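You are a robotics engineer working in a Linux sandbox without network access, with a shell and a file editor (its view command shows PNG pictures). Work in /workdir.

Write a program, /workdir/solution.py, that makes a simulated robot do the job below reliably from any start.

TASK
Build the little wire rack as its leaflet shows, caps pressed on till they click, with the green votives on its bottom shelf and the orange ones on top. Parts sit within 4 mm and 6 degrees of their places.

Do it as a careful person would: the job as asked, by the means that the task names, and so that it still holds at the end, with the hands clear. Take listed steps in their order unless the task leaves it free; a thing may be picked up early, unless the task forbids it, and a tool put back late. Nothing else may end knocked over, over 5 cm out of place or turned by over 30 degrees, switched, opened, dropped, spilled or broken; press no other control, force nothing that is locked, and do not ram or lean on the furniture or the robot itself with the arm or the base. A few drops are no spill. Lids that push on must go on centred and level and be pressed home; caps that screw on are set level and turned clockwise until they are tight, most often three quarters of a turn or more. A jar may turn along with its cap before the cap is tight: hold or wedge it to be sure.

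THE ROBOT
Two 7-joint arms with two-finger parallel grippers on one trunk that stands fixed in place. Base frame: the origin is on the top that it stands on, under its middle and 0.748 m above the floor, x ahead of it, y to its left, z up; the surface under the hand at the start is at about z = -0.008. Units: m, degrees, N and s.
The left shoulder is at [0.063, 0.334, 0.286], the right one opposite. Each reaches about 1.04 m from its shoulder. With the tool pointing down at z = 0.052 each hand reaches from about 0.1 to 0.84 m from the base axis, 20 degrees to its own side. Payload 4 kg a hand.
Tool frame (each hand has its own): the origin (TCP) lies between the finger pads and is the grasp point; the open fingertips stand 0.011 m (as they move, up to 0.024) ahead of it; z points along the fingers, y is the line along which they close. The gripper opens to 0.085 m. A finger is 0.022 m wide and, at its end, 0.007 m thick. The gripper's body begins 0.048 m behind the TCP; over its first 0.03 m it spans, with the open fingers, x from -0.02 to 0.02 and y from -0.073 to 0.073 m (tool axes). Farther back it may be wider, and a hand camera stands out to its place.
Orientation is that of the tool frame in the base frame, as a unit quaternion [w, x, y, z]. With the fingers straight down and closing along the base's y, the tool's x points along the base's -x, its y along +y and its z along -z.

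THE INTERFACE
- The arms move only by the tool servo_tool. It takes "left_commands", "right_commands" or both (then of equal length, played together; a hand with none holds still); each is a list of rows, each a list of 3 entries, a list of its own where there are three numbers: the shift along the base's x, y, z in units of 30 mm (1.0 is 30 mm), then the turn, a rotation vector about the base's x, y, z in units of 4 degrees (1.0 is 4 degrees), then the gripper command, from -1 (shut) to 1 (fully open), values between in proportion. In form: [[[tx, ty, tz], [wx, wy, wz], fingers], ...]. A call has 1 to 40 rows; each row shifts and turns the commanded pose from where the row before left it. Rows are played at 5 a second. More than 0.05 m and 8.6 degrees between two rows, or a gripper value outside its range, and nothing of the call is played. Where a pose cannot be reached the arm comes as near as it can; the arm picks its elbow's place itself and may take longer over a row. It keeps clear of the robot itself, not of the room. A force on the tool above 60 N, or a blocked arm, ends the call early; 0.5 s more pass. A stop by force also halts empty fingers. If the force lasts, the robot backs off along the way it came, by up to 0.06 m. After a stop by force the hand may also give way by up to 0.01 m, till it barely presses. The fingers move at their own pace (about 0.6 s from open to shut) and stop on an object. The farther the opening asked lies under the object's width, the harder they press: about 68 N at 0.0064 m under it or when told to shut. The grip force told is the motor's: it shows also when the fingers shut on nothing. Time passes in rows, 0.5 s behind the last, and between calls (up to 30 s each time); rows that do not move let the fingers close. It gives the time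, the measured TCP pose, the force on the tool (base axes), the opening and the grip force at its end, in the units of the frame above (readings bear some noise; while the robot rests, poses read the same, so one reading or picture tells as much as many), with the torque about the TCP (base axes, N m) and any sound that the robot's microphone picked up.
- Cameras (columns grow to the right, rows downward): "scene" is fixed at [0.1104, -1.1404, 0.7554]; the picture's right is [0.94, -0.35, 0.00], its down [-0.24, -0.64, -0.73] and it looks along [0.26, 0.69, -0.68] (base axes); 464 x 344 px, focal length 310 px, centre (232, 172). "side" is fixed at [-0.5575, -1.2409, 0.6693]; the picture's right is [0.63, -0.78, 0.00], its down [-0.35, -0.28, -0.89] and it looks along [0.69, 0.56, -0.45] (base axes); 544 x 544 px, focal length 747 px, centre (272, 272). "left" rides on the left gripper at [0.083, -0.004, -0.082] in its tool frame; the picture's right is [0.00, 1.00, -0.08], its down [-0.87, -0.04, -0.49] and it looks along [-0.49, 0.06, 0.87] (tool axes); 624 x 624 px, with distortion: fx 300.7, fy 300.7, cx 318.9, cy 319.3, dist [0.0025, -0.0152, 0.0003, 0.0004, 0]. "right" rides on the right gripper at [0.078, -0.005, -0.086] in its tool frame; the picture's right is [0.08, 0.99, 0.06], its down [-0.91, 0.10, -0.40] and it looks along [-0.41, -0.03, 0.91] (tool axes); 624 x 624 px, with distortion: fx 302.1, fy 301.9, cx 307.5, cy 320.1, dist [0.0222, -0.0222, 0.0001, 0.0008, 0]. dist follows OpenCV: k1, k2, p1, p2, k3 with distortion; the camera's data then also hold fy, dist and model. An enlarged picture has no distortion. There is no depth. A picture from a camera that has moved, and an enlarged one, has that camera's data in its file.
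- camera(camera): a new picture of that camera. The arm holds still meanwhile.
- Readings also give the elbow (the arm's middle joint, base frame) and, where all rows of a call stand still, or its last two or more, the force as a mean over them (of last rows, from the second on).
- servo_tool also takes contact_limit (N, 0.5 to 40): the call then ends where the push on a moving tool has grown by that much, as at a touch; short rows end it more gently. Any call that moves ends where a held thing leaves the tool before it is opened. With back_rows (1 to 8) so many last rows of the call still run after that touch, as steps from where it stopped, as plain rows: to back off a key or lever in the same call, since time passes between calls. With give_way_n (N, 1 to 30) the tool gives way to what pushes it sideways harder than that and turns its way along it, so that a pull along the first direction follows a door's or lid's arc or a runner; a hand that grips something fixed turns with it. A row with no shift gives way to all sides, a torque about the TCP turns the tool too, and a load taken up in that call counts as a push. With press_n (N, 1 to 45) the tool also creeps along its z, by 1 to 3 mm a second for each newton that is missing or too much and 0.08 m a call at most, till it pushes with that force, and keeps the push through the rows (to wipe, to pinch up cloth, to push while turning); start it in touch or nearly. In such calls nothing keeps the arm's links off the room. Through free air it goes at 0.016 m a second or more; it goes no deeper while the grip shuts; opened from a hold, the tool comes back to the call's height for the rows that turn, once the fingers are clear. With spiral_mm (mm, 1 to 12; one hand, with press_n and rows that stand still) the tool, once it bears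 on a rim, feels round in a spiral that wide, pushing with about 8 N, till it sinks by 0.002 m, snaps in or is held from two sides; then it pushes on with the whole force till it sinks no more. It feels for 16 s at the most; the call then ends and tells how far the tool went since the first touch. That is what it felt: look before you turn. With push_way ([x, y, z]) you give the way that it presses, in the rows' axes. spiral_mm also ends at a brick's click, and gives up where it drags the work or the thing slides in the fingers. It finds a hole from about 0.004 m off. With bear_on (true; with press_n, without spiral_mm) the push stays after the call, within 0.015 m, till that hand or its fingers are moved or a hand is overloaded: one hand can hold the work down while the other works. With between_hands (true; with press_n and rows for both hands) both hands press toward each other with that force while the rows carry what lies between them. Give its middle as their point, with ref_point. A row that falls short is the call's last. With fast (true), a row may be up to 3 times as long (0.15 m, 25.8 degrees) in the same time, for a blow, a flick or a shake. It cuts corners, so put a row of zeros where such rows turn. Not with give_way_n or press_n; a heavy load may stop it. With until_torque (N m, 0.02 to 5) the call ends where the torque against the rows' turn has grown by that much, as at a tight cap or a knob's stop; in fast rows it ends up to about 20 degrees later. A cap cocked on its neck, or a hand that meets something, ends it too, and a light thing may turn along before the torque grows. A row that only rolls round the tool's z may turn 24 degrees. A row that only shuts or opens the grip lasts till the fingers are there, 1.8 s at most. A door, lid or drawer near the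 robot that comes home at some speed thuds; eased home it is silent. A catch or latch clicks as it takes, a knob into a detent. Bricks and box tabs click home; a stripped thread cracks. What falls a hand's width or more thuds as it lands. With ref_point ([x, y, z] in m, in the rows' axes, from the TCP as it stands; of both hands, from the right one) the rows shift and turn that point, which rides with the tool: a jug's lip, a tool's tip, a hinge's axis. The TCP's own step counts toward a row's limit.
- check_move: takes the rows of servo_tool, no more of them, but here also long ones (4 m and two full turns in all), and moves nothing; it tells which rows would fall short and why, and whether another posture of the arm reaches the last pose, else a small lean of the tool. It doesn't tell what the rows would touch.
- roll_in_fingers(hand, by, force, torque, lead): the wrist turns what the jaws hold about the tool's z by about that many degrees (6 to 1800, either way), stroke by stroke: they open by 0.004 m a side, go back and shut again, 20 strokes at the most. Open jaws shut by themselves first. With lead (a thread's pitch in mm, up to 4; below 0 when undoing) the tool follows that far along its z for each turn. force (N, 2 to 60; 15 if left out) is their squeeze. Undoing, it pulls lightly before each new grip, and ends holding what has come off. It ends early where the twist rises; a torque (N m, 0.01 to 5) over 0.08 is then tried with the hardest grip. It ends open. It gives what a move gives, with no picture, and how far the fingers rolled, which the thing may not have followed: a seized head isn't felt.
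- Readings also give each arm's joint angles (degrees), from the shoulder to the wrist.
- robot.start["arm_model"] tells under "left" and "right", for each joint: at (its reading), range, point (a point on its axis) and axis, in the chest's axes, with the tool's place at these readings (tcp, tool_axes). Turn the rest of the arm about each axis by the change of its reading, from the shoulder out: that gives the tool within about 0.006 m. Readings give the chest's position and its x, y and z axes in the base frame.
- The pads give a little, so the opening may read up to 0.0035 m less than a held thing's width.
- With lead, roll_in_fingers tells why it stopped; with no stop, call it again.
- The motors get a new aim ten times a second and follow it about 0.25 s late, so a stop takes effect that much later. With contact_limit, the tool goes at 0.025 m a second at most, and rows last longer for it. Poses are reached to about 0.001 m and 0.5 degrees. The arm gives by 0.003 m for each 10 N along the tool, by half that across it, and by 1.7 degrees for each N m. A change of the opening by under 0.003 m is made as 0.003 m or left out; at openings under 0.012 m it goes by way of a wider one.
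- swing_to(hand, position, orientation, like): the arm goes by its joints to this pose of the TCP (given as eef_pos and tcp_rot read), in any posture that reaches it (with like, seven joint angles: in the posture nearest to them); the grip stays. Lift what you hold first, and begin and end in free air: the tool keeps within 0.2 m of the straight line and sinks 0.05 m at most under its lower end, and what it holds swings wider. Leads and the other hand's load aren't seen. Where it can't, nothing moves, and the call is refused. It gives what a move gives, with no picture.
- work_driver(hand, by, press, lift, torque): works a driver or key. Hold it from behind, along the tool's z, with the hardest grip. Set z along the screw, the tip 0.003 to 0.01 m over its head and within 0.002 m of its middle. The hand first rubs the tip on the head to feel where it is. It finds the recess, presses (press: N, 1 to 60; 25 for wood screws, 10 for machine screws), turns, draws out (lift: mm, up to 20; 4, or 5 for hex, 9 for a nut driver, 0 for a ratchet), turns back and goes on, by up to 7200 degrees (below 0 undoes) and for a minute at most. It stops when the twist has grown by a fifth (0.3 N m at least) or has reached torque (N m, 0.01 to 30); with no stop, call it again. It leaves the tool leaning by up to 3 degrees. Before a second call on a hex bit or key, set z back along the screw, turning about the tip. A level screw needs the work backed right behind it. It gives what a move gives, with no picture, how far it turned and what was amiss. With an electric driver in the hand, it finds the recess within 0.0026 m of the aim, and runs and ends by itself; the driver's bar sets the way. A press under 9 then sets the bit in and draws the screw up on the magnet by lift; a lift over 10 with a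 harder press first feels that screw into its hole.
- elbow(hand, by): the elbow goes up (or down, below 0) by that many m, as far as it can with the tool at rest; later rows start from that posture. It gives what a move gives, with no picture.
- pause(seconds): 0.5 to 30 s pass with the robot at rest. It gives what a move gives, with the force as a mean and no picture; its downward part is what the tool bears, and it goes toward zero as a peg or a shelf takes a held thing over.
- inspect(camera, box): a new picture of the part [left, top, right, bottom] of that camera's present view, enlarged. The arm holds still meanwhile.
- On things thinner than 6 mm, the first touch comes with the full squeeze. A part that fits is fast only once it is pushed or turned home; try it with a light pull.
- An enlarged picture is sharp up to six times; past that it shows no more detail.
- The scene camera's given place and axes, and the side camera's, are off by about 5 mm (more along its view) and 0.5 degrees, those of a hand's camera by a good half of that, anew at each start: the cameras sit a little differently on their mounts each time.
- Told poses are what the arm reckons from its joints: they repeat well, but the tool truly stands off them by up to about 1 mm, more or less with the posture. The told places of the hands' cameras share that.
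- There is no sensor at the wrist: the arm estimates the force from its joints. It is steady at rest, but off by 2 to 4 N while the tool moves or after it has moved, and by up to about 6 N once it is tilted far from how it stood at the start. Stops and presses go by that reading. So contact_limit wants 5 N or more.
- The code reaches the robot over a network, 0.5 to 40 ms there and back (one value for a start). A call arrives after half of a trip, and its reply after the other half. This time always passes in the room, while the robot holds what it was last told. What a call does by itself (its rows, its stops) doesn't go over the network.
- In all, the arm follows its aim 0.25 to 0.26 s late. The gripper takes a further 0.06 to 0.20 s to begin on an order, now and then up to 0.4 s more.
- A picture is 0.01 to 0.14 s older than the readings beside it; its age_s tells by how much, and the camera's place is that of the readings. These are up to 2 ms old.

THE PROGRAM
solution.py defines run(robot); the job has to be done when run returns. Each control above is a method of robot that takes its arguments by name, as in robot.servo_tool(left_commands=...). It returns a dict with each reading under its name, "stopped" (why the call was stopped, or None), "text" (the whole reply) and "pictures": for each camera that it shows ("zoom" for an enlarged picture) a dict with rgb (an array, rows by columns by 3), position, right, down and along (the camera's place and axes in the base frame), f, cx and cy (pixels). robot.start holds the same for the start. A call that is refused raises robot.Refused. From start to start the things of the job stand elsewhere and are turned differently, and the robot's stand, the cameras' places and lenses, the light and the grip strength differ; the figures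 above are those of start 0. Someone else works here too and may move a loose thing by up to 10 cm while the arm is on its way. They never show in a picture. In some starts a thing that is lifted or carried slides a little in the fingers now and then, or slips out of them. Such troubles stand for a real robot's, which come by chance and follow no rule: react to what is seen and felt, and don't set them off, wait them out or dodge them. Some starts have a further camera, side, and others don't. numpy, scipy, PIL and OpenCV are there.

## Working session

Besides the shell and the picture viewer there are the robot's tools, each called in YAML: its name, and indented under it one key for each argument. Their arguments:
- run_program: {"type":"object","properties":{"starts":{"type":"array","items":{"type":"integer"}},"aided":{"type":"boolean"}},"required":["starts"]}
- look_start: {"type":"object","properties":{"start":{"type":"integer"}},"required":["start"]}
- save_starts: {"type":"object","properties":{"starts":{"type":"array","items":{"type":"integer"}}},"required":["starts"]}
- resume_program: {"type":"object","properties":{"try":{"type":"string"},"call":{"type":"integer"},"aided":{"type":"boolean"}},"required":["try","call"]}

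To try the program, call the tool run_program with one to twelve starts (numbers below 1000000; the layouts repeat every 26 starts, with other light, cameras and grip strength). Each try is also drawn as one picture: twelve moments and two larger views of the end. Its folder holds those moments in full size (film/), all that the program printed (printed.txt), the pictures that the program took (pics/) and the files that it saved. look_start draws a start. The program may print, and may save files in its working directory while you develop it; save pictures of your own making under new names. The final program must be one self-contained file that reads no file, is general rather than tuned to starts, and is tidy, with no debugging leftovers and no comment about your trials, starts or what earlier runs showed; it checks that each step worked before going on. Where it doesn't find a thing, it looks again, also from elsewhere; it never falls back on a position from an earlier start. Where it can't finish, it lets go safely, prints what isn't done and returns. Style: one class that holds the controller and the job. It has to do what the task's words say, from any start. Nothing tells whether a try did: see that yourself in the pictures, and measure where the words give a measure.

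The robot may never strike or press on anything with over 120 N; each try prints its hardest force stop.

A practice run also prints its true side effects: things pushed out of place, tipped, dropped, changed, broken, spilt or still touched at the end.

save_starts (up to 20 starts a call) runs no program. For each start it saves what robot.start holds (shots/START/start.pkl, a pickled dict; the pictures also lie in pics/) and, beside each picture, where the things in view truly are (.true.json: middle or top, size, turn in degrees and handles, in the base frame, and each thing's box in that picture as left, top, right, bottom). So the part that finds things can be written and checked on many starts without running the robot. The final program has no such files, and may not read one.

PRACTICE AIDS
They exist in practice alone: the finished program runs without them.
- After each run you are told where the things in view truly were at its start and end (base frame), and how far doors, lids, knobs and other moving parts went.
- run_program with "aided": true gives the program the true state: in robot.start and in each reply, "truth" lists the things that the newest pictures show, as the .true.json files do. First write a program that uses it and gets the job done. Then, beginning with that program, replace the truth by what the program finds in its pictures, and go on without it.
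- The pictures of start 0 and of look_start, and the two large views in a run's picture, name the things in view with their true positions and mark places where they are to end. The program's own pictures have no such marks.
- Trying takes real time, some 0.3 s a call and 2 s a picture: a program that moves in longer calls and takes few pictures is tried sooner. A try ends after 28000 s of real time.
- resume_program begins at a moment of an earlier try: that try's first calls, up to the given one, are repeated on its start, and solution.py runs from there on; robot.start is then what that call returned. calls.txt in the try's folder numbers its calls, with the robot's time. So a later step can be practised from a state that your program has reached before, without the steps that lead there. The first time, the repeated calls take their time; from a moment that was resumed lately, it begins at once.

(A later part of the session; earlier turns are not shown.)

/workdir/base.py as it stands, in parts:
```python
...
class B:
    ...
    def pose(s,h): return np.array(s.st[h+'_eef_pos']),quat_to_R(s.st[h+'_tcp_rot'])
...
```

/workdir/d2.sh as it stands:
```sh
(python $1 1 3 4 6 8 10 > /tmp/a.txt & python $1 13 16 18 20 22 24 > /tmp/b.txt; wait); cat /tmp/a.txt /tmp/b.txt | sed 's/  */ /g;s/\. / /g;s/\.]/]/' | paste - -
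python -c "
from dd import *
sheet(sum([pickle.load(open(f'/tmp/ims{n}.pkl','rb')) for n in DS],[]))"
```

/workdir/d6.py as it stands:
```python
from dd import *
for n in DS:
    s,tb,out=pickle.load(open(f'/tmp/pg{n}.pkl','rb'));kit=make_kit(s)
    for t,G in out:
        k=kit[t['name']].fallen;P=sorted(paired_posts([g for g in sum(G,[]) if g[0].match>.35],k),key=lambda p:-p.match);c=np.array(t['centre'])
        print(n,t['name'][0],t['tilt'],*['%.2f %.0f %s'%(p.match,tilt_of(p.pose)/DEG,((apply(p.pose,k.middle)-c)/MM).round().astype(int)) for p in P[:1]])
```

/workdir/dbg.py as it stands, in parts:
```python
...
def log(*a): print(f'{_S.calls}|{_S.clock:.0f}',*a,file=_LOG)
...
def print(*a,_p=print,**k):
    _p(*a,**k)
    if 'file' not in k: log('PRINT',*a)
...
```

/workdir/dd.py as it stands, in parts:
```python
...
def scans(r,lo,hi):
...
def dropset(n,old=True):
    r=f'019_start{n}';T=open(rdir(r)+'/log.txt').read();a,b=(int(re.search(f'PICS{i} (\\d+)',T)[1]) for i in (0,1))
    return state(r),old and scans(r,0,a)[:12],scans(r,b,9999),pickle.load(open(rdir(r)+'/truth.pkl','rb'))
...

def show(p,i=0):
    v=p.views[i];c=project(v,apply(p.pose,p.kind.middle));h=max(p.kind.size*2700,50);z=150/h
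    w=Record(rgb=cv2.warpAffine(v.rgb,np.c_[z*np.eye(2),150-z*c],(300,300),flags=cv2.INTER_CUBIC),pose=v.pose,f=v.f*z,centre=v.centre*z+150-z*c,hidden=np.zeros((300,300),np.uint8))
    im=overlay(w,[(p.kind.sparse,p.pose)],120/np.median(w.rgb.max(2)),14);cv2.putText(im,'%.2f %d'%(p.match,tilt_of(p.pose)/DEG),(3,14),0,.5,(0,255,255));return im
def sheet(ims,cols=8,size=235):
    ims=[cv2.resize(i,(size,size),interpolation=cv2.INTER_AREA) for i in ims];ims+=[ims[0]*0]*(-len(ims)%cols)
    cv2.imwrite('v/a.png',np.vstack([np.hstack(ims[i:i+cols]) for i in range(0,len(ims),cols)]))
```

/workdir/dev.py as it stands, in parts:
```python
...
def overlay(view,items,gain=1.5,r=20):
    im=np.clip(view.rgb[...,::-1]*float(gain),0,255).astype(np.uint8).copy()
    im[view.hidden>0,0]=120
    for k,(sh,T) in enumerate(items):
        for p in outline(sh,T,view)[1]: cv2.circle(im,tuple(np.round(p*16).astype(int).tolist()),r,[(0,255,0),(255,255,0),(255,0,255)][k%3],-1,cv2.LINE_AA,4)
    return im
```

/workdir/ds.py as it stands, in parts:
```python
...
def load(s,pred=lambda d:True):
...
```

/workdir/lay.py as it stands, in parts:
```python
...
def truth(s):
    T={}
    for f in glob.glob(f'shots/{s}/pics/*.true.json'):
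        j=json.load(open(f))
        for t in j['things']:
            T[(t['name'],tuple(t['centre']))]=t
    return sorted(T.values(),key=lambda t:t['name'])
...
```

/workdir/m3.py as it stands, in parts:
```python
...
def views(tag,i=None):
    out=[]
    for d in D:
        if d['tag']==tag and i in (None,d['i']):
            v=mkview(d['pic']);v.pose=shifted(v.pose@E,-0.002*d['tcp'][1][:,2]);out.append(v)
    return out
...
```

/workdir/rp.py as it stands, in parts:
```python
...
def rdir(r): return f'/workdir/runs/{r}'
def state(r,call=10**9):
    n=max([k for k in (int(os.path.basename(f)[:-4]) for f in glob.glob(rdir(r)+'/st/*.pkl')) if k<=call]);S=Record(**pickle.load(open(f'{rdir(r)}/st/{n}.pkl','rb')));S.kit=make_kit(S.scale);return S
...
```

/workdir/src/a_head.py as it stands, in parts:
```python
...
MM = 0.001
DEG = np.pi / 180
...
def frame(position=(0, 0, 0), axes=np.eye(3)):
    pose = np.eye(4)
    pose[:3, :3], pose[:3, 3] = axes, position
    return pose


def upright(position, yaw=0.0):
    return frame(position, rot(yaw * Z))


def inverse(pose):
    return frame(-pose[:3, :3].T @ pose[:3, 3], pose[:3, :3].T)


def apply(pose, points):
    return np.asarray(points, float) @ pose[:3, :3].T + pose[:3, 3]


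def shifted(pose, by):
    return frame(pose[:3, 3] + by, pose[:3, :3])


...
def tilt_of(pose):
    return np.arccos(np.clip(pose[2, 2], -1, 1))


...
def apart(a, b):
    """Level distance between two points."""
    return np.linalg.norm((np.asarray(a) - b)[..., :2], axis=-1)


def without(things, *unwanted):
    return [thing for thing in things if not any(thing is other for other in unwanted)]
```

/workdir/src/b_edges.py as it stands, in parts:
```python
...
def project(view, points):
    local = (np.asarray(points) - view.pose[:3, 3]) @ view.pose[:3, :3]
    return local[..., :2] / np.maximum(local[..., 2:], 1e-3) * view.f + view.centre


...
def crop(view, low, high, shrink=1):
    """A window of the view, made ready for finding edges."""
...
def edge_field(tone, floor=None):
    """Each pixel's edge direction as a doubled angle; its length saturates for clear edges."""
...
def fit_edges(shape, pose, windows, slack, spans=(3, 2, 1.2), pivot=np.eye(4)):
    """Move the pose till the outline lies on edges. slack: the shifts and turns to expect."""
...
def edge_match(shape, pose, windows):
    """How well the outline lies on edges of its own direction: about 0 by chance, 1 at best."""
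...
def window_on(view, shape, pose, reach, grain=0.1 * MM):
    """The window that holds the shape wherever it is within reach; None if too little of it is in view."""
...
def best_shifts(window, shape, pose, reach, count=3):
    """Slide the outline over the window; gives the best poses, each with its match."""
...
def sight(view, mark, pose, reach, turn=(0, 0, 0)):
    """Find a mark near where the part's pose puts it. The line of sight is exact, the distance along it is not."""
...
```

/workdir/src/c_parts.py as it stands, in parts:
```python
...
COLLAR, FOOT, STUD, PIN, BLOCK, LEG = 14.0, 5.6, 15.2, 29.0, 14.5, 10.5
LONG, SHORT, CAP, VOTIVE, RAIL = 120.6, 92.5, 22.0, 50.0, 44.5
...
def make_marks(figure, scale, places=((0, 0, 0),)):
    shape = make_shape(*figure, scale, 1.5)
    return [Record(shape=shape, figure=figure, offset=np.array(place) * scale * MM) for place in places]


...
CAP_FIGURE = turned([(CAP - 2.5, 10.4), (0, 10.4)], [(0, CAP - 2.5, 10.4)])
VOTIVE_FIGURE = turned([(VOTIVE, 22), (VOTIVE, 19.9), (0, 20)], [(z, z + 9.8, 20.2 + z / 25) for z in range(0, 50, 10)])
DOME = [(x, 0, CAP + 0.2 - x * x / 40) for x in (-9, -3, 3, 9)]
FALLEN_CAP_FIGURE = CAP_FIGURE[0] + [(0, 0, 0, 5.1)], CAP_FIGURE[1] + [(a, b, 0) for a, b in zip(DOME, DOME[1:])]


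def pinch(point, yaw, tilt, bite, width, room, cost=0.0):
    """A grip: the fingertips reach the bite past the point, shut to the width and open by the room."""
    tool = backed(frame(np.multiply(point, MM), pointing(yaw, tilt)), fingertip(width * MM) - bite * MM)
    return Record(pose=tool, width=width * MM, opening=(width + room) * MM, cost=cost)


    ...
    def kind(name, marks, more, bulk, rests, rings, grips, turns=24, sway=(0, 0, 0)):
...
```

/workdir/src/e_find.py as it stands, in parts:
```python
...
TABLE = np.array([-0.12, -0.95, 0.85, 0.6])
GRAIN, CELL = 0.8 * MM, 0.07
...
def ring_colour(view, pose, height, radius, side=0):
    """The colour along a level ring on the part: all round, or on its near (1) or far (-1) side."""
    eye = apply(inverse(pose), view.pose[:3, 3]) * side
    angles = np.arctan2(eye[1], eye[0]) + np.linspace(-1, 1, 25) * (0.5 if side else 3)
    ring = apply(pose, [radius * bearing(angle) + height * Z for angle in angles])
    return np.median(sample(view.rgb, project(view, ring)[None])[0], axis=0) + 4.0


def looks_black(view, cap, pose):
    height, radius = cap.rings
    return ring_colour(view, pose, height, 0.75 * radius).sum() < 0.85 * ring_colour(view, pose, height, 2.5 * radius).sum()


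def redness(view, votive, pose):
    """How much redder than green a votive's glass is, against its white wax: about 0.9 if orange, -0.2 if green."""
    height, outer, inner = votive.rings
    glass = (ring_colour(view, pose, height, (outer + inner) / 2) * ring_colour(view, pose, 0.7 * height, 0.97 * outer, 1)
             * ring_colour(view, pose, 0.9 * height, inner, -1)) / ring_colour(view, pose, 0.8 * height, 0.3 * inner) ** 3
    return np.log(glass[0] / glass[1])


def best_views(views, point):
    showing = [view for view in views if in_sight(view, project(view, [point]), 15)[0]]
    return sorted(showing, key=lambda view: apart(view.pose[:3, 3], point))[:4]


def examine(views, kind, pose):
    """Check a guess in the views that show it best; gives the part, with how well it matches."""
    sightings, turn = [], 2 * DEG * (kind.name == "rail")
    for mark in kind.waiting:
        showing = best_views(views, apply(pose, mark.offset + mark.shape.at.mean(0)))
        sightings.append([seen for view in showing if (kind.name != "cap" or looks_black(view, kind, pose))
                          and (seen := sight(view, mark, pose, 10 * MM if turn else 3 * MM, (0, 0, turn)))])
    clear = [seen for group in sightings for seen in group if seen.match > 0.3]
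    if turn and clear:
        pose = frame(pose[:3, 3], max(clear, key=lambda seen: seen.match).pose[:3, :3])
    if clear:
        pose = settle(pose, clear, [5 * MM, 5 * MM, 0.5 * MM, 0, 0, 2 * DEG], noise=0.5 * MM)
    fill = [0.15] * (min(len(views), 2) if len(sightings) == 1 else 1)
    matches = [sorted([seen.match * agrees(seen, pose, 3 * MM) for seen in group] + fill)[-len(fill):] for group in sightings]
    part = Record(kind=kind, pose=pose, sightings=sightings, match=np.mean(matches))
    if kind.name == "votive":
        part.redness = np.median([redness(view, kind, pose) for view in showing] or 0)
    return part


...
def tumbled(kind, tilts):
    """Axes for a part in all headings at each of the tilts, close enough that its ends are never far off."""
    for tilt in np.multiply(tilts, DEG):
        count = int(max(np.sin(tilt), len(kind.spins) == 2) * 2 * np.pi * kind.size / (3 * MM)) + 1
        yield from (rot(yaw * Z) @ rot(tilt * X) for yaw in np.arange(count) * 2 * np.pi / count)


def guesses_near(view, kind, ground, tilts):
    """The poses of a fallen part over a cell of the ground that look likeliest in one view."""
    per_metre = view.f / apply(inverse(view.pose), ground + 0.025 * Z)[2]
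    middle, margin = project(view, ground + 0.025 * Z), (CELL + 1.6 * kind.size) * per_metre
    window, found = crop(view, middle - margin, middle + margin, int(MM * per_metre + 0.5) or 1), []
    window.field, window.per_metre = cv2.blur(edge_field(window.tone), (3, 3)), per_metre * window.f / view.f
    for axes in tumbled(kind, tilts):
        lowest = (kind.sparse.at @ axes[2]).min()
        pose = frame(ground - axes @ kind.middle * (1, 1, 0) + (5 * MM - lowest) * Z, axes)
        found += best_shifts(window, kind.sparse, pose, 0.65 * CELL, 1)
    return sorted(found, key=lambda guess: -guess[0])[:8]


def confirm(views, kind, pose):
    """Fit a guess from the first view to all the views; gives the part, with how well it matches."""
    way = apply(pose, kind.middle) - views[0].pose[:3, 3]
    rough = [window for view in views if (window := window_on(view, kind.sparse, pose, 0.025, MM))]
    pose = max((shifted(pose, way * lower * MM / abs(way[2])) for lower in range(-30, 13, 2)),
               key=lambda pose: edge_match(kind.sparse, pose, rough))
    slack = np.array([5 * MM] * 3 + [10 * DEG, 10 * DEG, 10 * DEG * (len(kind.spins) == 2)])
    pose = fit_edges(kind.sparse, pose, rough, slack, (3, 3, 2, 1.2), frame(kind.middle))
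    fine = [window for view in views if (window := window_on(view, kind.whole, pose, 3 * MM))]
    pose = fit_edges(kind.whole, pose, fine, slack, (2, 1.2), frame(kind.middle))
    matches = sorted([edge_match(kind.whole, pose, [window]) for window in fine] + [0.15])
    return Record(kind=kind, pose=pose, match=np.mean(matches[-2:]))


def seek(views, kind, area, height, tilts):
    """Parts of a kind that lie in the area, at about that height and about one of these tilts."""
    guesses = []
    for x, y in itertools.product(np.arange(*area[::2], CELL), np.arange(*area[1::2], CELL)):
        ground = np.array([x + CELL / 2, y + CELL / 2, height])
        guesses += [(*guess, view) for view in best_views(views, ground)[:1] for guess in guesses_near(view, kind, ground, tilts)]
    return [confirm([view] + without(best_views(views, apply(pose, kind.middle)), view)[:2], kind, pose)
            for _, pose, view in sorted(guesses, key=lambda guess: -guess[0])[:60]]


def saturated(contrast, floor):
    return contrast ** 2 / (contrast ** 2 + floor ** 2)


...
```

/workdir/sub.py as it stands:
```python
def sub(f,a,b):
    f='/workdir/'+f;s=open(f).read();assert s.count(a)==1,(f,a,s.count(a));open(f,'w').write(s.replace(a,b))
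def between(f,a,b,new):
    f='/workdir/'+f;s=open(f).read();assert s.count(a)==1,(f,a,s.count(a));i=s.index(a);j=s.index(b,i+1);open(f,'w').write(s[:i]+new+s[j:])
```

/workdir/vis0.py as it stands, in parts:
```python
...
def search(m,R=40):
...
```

View /workdir/v/a.png

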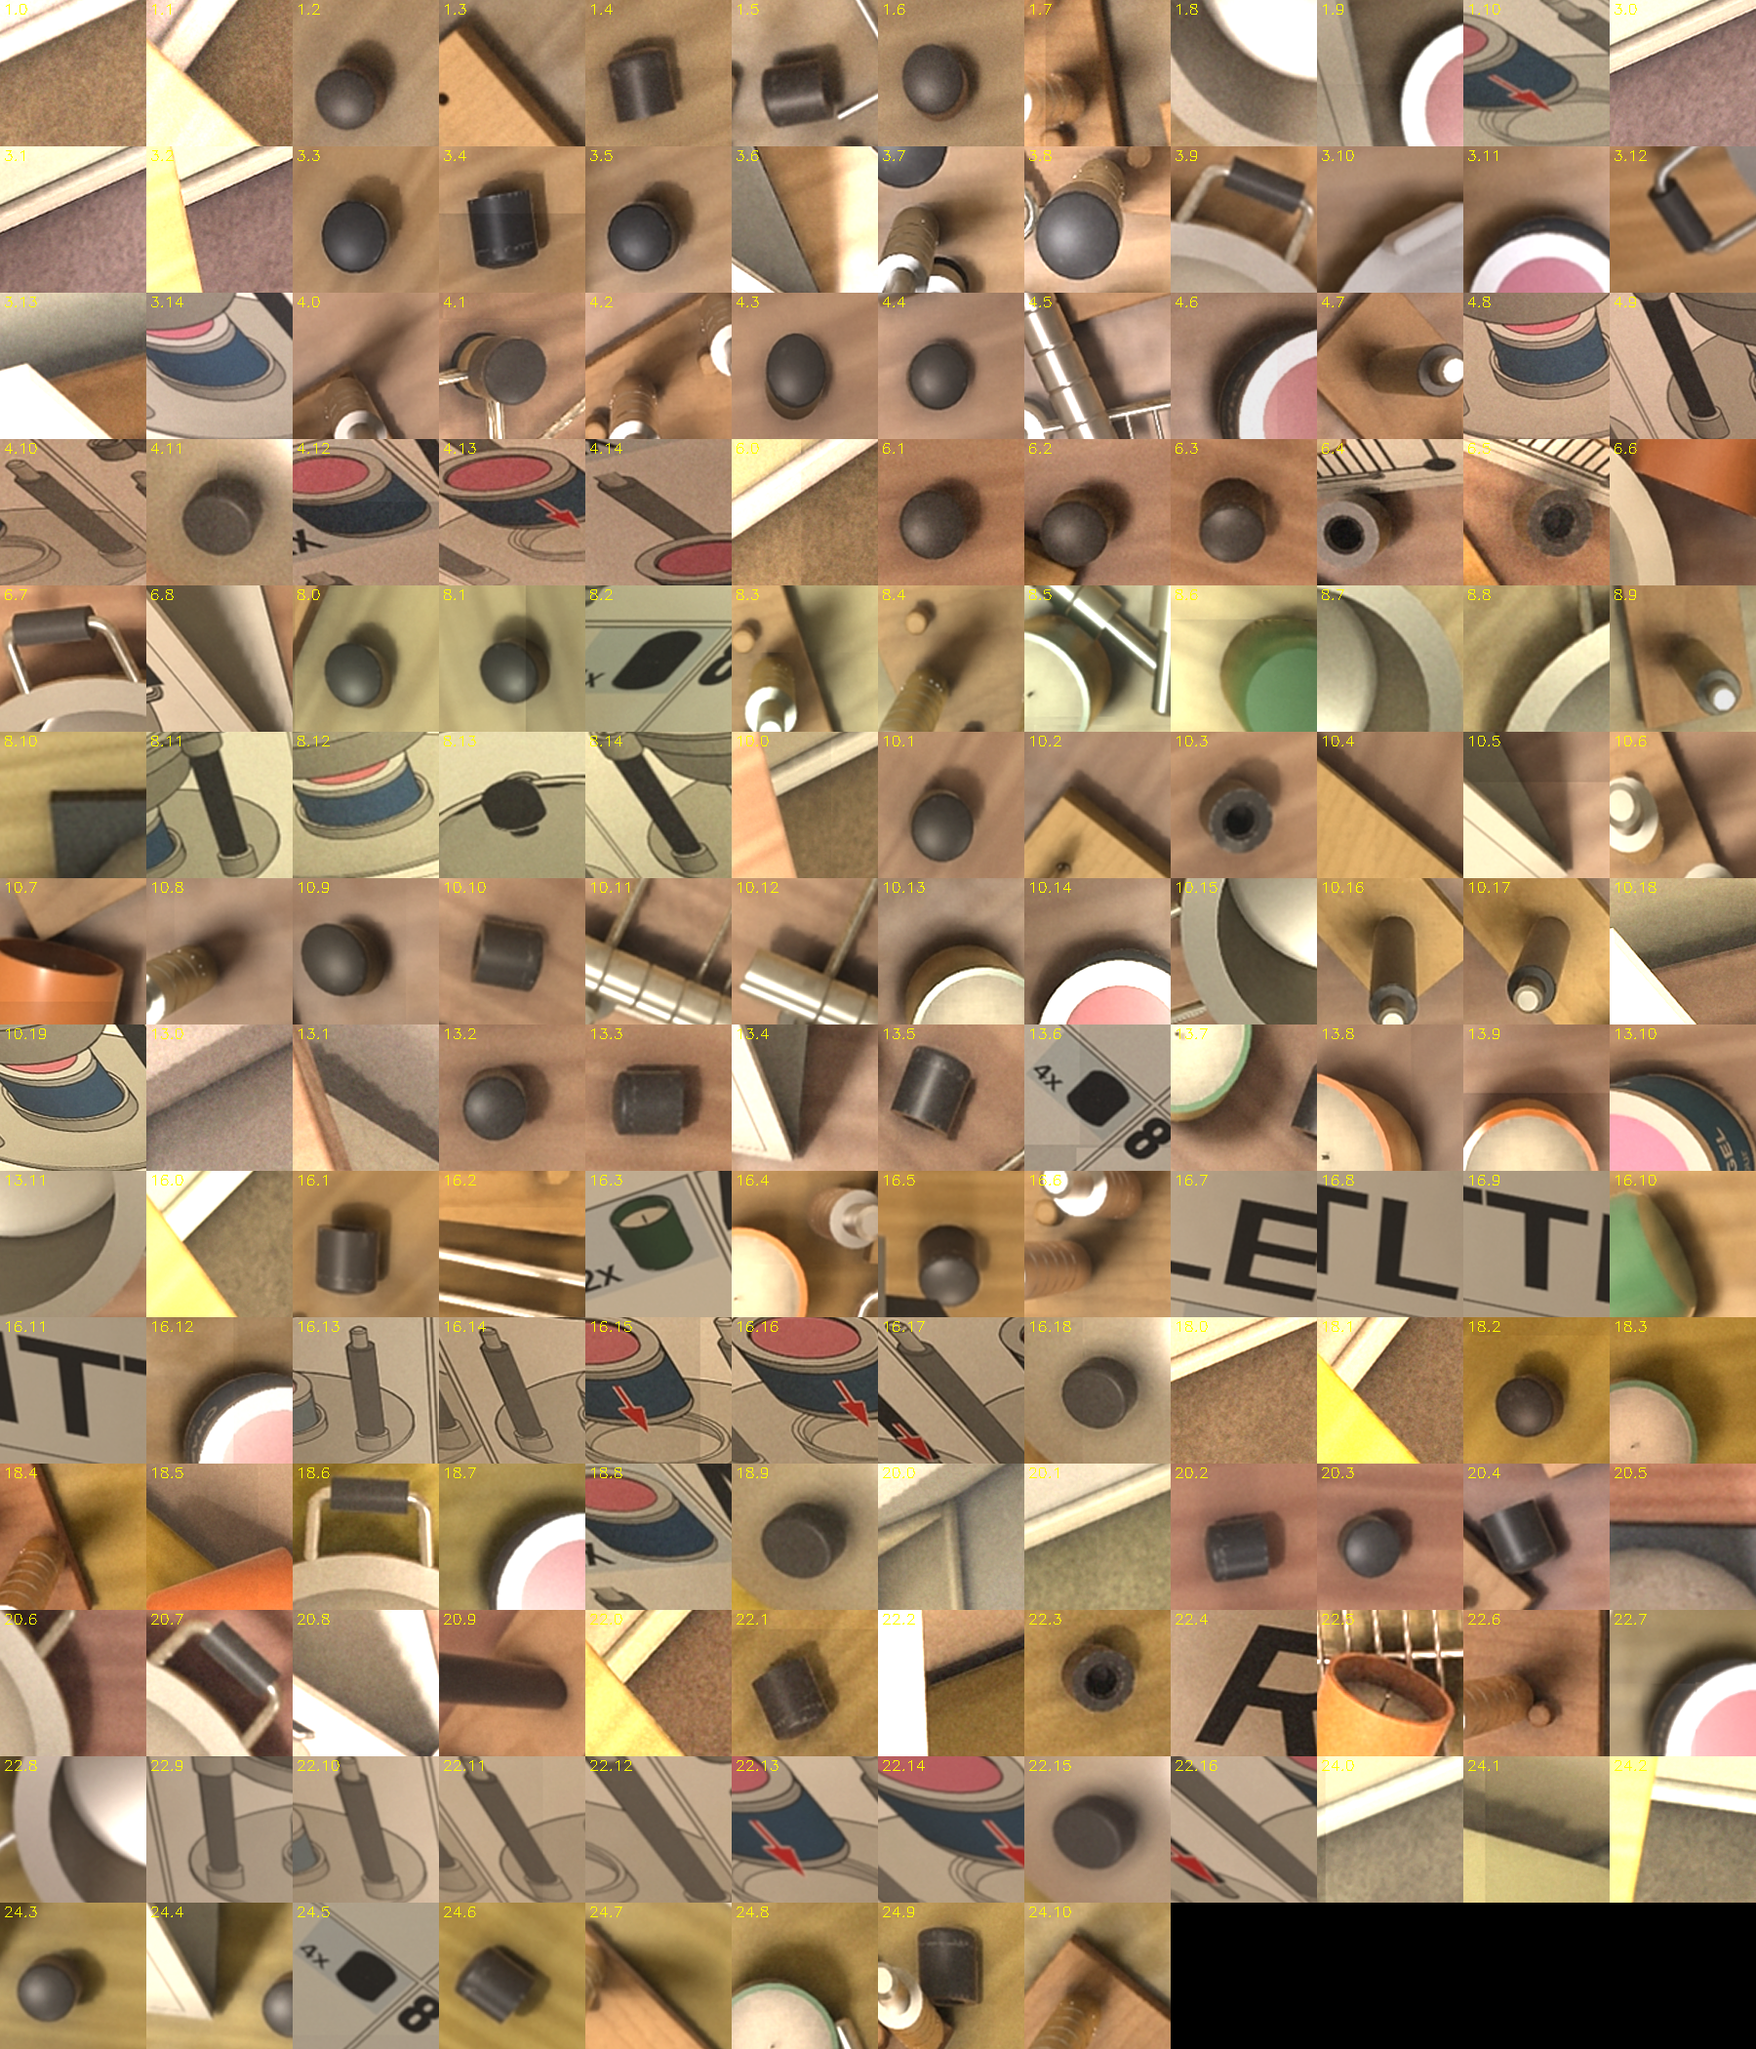

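```bash
cd /workdir
python - <<'E'
from sub import *
between('src/e_find.py','def looks_black','def redness','''def looks_black(view, middle):
    return ring_colour(view, frame(middle), 0, 7.5 * MM).sum() < 0.85 * ring_colour(view, frame(middle), 0, 0.026).sum()


''')
sub('src/e_find.py','looks_black(view, kind, pose))','looks_black(view, apply(pose, 0.018 * Z)))')
sub('src/e_find.py','''    return sorted(found, key=lambda guess: -guess[0])[:8]''','''    found = [guess for guess in found if kind.name != "cap" or looks_black(view, apply(guess[1], kind.middle))]
    return sorted(found, key=lambda guess: -guess[0])[:8]''')
between('dd.py','def show','def sheet','''def show(p,V,i=0,text=''):
    v=best_views(V,apply(p.pose,p.kind.middle))[i];c=project(v,apply(p.pose,p.kind.middle));h=max(p.kind.size*2700,40);z=150/h
    w=Record(rgb=cv2.warpAffine(v.rgb,np.c_[z*np.eye(2),150-z*c],(300,300),flags=cv2.INTER_CUBIC),pose=v.pose,f=v.f*z,centre=v.centre*z+150-z*c,hidden=np.zeros((300,300),np.uint8))
    im=overlay(w,[(p.kind.sparse,p.pose)],150/np.percentile(w.rgb.max(2),70),18);cv2.putText(im,'%s %.2f %d'%(text,p.match,tilt_of(p.pose)/DEG),(3,20),0,.7,(0,255,255),2)
    a,b=project(w,apply(p.pose,[p.kind.middle,2*p.kind.middle])).astype(int).tolist();cv2.arrowedLine(im,a,b,(0,0,255),2);return im
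''')
E
cat > d8.py <<'E'
from dd import *
cv2.setNumThreads(1)
C=pickle.load(open('caps.pkl','rb'));I={1:(4,5),3:(4,),6:(5,),10:(10,3),13:(3,5),16:(1,),20:(2,4),22:(1,3),24:(6,9),4:(3,),8:(0,),18:(2,)}
for n in map(int,sys.argv[1:]):
    S,_,V,T=dropset(n,0);ims=[];k=S.kit['cap'].fallen
    for i in I[n]:
        c=C[n][i];t0=time.time()
        R=sorted(seek(V,k,c[[0,1,0,1]]+np.array([-1,-1,1,1])*.034,S.table,(0,90,180)),key=lambda p:-p.match);p=R[0]
        o=[q.match for q in R if q.pose[:3,2]@p.pose[:3,2]<.5]
        ims.append(show(p,V,0,f'{n}.{i}'))
        print(n,i,round(tilt_of(p.pose)/DEG),'z %.1f'%((apply(p.pose,k.middle)[2]-S.table)/MM),'m %.2f other %.2f'%(p.match,max(o+[0])),'%.1fs'%(time.time()-t0),flush=True)
    pickle.dump(ims,open(f'/tmp/ims{n}.pkl','wb'))
E
sed -i 's/\[\]))"/[]),${C:-9},${S:-170})"/' d2.sh; sed -i '1i export OMP_NUM_THREADS=1 OPENBLAS_NUM_THREADS=1' d2.sh; sh d2.sh d8.py
```

```text
1 4 90 z 10.3 m 0.69 other 0.64 0.4s	1 5 88 z 6.6 m 0.50 other 0.47 0.3s
3 4 87 z 11.0 m 0.60 other 0.50 0.3s	4 3 0 z 9.1 m 0.75 other 0.67 0.3s
6 5 179 z 12.3 m 0.59 other 0.54 0.4s	8 0 1 z 11.7 m 0.76 other 0.52 0.3s
10 10 88 z 10.3 m 0.73 other 0.65 0.3s	10 3 179 z 10.7 m 0.75 other 0.64 0.3s
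13 3 91 z 9.8 m 0.67 other 0.64 0.3s	13 5 91 z 10.1 m 0.63 other 0.55 0.3s
16 1 85 z 10.4 m 0.64 other 0.48 0.3s	18 2 2 z 11.3 m 0.71 other 0.56 0.3s
20 2 91 z 6.6 m 0.66 other 0.61 0.3s	20 4 79 z 1.4 m 0.56 other 0.54 0.3s
22 1 87 z 11.8 m 0.59 other 0.53 0.3s	22 3 179 z 10.6 m 0.76 other 0.65 0.3s
24 6 91 z 10.8 m 0.67 other 0.56 0.3s	24 9 96 z 2.5 m 0.65 other 0.62 0.3s
```

View /workdir/v/a.png

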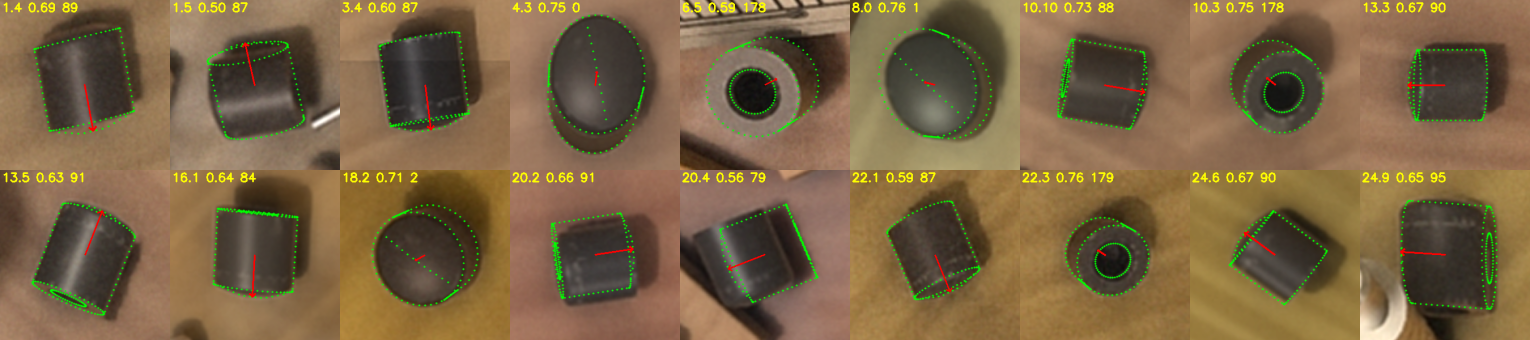

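```bash
cd /workdir && python - <<'E'
from sub import *
between('src/e_find.py','def guesses_near','def saturated','''def guesses_near(view, kind, ground, tilts):
    """The poses of a fallen part on a cell of the ground that look likeliest in one view."""
    per_metre = view.f / apply(inverse(view.pose), ground + 0.02 * Z)[2]
    middle, margin = project(view, ground + 0.02 * Z), (CELL + 1.6 * kind.size) * per_metre
    window, found = crop(view, middle - margin, middle + margin, int(kind.size / 28 * per_metre + 0.5) or 1), []
    window.field, window.per_metre = cv2.blur(edge_field(window.tone), (3, 3)), per_metre * window.f / view.f
    for axes in tumbled(kind, tilts):
        pose = frame(ground - axes @ kind.middle * (1, 1, 0) - (kind.sparse.at @ axes[2]).min() * Z, axes)
        found += best_shifts(window, kind.sparse, pose, 0.65 * CELL, 1)
    found = [guess for guess in found if kind.name != "cap" or looks_black(view, apply(guess[1], kind.middle))]
    return sorted(found, key=lambda guess: -guess[0])[:10]


def confirm(views, kind, pose, propped):
    """Fit a guess from the first view to all the views, as it lies or propped up on something; gives the part."""
    way = views[0].pose[:3, 3] - apply(pose, kind.middle)
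    rough = [window for view in views if (window := window_on(view, kind.sparse, pose, 0.025, min(kind.size / 28, MM)))]
    pose = max((shifted(pose, way * higher * MM / way[2]) for higher in range(0, 1 + 36 * propped, 2)),
               key=lambda pose: edge_match(kind.sparse, pose, rough))
    slack = np.array([5 * MM, 5 * MM, 5 * MM * propped, 10 * DEG * propped, 10 * DEG * propped, 10 * DEG])
    pivot = inverse(pose) @ frame(apply(pose, kind.middle))
    pose = fit_edges(kind.sparse, pose, rough, slack, (3, 3, 2, 1.2), pivot)
    fine = [window for view in views if (window := window_on(view, kind.whole, pose, 3 * MM))]
    pose = fit_edges(kind.whole, pose, fine, slack, (2, 1.2), pivot)
    matches = sorted([edge_match(kind.whole, pose, [window]) for window in fine] + [0.15])
    sunk = (views[0].pose[:3, 3] - way - apply(pose, kind.middle))[2]
    return Record(kind=kind, pose=pose, match=np.mean(matches[-2:]) * (sunk < 2 * MM) - 0.04 * propped)


def seek(views, kind, area, height, tilts):
    """Parts of a kind that lie in the area, at about that height and about one of these tilts."""
    guesses = []
    for x, y in itertools.product(np.arange(*area[::2], CELL), np.arange(*area[1::2], CELL)):
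        ground = np.array([x + CELL / 2, y + CELL / 2, height])
        guesses += [(*guess, view) for view in best_views(views, ground)[:1] for guess in guesses_near(view, kind, ground, tilts)]
    return [confirm([view] + without(best_views(views, apply(pose, kind.middle)), view)[:2], kind, pose, propped)
            for _, pose, view in sorted(guesses, key=lambda guess: -guess[0])[:60] for propped in (False, True)]


''')
between('src/c_parts.py','DOME =','def pinch','''DOME = [(x, 0, CAP + 0.2 - x * x / 40) for x in (-9, -3, 3, 9)]
GLEAM = [((x, y, 2), (x, y, CAP - 6), 0) for x, y in ((-4.5, 9.5), (0, 10.5), (4.5, 9.5))]
FALLEN_CAP_FIGURE = CAP_FIGURE[0] + [(0, 0, 0, 5.1)], CAP_FIGURE[1] + GLEAM + [(a, b, 0) for a, b in zip(DOME, DOME[1:])]


''')
sub('src/e_find.py','int(kind.size / 28 * per_metre + 0.5)','int(min(kind.size / 28, MM) * per_metre + 0.5)')
E
sh d2.sh d8.py
```

```text
1 4 90 z 11.5 m 0.55 other 0.54 0.8s	1 5 91 z 11.5 m 0.52 other 0.46 0.7s
3 4 90 z 12.8 m 0.59 other 0.55 0.7s	4 3 0 z 12.1 m 0.68 other 0.55 0.8s
6 5 180 z 13.4 m 0.54 other 0.24 0.5s	8 0 0 z 12.5 m 0.61 other 0.38 0.8s
10 10 89 z 10.9 m 0.66 other 0.59 0.7s	10 3 179 z 11.1 m 0.70 other 0.63 0.7s
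13 3 90 z 11.6 m 0.55 other 0.53 0.8s	13 5 90 z 9.7 m 0.63 other 0.55 0.8s
16 1 90 z 13.0 m 0.51 other 0.46 0.8s	18 2 0 z 12.3 m 0.63 other 0.38 0.8s
20 2 90 z 11.5 m 0.52 other 0.50 0.7s	20 4 91 z 8.9 m 0.49 other 0.44 0.7s
22 1 91 z 11.1 m 0.50 other 0.47 0.7s	22 3 180 z 10.4 m 0.75 other 0.65 0.7s
24 6 90 z 12.2 m 0.60 other 0.57 0.7s	24 9 95 z 6.0 m 0.48 other 0.48 0.8s
```

View /workdir/v/a.png

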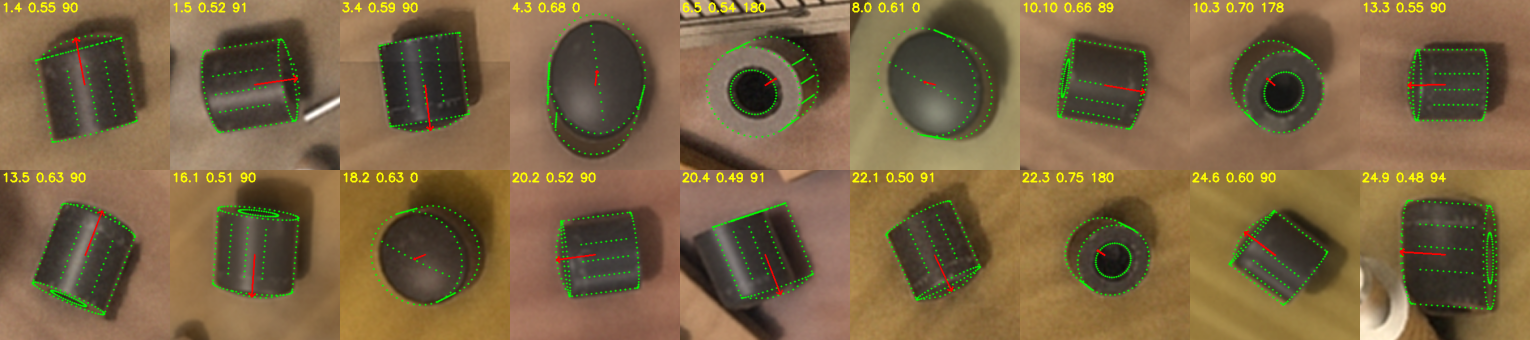

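```bash
cd /workdir && python - <<'E'
from sub import *
between('src/c_parts.py','GLEAM =','FALLEN_CAP_FIGURE =','')
sub('src/c_parts.py',' + GLEAM','')
sub('src/e_find.py','''        found += best_shifts(window, kind.sparse, pose, 0.65 * CELL, 1)
    found = [guess for guess in found if kind.name != "cap" or looks_black(view, apply(guess[1], kind.middle))]
''','''        for match, guess in best_shifts(window, kind.sparse, pose, 0.65 * CELL, 1):
            way = view.pose[:3, 3] - apply(guess, kind.middle)
            if kind.name != "cap" or looks_black(view, apply(guess, kind.middle)):
                found.append((match, shifted(guess, way * (pose - guess)[2, 3] / way[2])))
''')
E
cat > d9.py <<'E'
from dd import *
cv2.setNumThreads(1)
K=os.environ['K'];TI=eval(os.environ['T'])
for n in map(int,sys.argv[1:]):
    S,_,V,T=dropset(n,0);k=S.kit[K].fallen;t0=time.time();F=[]
    for p in sorted(seek(V,k,TABLE,S.table,TI),key=lambda p:-p.match):
        m=apply(p.pose,k.middle)
        if all(apart(m,apply(q.pose,k.middle))>.02 for q in F): F.append(p)
    F=F[:4];tr=[t for t in T if K in t['name']]
    print(n,'%.0fs'%(time.time()-t0),[t.get('tilt',0) for t in tr],*['%.2f/%.0f/%.0f'%(p.match,tilt_of(p.pose)/DEG,min([np.linalg.norm(apply(p.pose,k.middle)-t['centre'])/MM for t in tr]+[99])) for p in F],flush=True)
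    pickle.dump([show(p,V,0,str(n)) for p in F if best_views(V,apply(p.pose,k.middle))],open(f'/tmp/ims{n}.pkl','wb'))
E
K=cap T=90,180 C=12 S=130 sh d2.sh d9.py
```

```text
1 56s [] 0.57/90/99 0.42/89/99 0.42/90/99 0.40/90/99	3 47s [] 0.60/90/99 0.58/180/99 0.47/180/99 0.46/173/99
4 47s [] 0.65/180/99 0.63/90/99 0.63/180/99 0.50/180/99	6 48s [] 0.51/180/99 0.50/180/99 0.46/90/99 0.42/90/99
8 46s [] 0.63/180/99 0.53/89/99 0.44/87/99 0.44/180/99	10 49s [] 0.74/180/99 0.70/90/99 0.59/180/99 0.49/180/99
13 49s [] 0.62/90/99 0.62/90/99 0.52/173/99 0.51/180/99	16 48s [] 0.59/84/99 0.51/89/99 0.47/90/99 0.42/87/99
18 46s [] 0.61/90/99 0.59/90/99 0.43/180/99 0.42/180/99	20 45s [] 0.81/180/99 0.58/90/99 0.53/90/99 0.52/90/99
22 44s [] 0.83/180/99 0.76/180/99 0.53/91/99 0.48/90/99	24 45s [] 0.63/90/99 0.59/180/99 0.53/82/99 0.52/180/99
```

View /workdir/v/a.png

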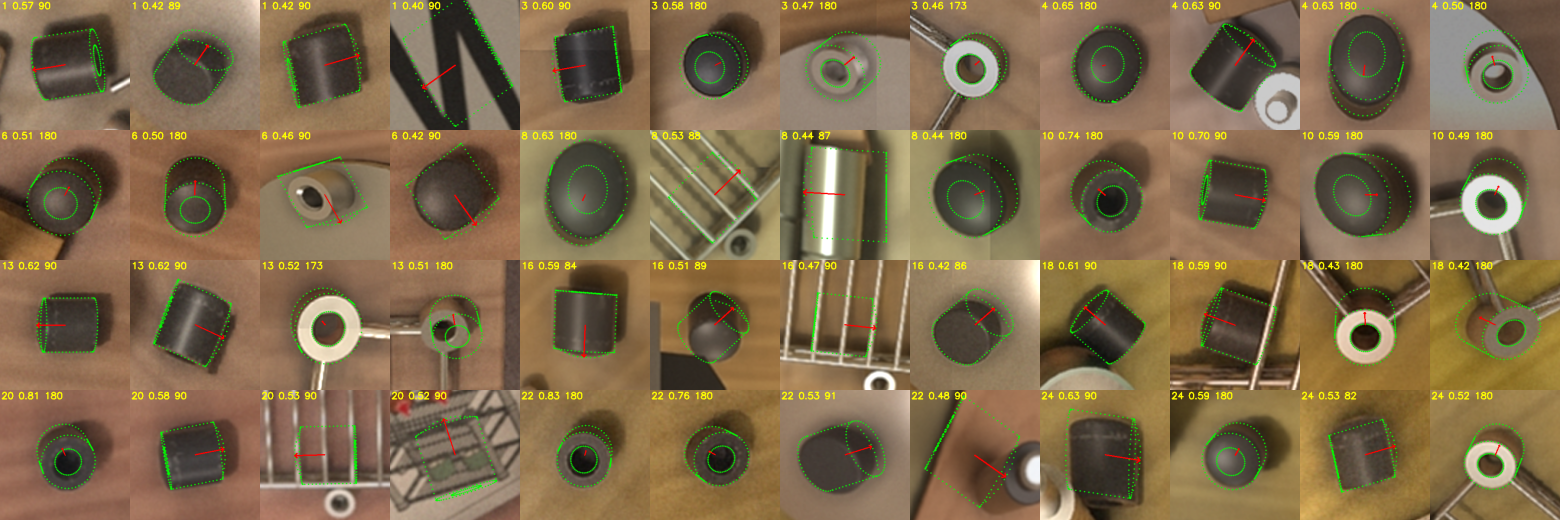

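```bash
cd /workdir && cat > h2.py <<'E'
from dd import *
cv2.setNumThreads(1)
def rect(a,b,s):
    c=[(a,b,0),(-a,b,0),(-a,-b,0),(a,-b,0)];return make_marks(([],[(c[i-1],c[i],0) for i in range(4)]),s)[0]
for n in map(int,sys.argv[1:]):
    r=f'019_start{n}';T=open(rdir(r)+'/log.txt').read();a=int(re.search(r'PICS0 (\d+)',T)[1]);V=scans(r,0,a)[:12];S=state(r)
    P=np.array([t['centre'] for t in truth(n) if 'post' in t['name']]);P=P[P[:,1].argsort()];ims=[];o=[]
    for G in P[:4],P[4:]:
        c=np.r_[G.mean(0)[:2],S.table+BLOCK*S.scale*MM];v=best_views(V,c)[0]
        R=[(g.match,h,g) for h in np.arange(37,45,1.) for yaw in np.arange(0,90,4)*DEG if (g:=sight(v,rect(h,h,S.scale),upright(c,yaw),.02,(0,0,2*DEG)))]
        m,h,g=max(R,key=lambda r:r[0]);f=(c[2]-g.eye[2])/(g.point[2]-g.eye[2]);o.append('m %.2f half %.1f'%(m,h*f))
    print(n,'s %.3f'%S.scale,*o,flush=True)
E
export OMP_NUM_THREADS=1; (python h2.py 1 3 6 8 > /tmp/a.txt & python h2.py 13 16 20 22 > /tmp/b.txt; wait); cat /tmp/a.txt /tmp/b.txt
```

```text
1 s 0.999 m 0.79 half 42.1 m 0.62 half 42.1
3 s 1.053 m 0.59 half 42.0 m 0.60 half 41.8
6 s 1.074 m 0.69 half 42.2 m 0.68 half 42.4
8 s 0.934 m 0.66 half 42.4 m 0.76 half 42.6
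13 s 1.037 m 0.73 half 42.2 m 0.67 half 42.3
16 s 1.007 m 0.75 half 42.3 m 0.63 half 41.9
20 s 0.936 m 0.71 half 42.1 m 0.55 half 42.1
22 s 0.988 m 0.62 half 42.0 m 0.66 half 41.8
```

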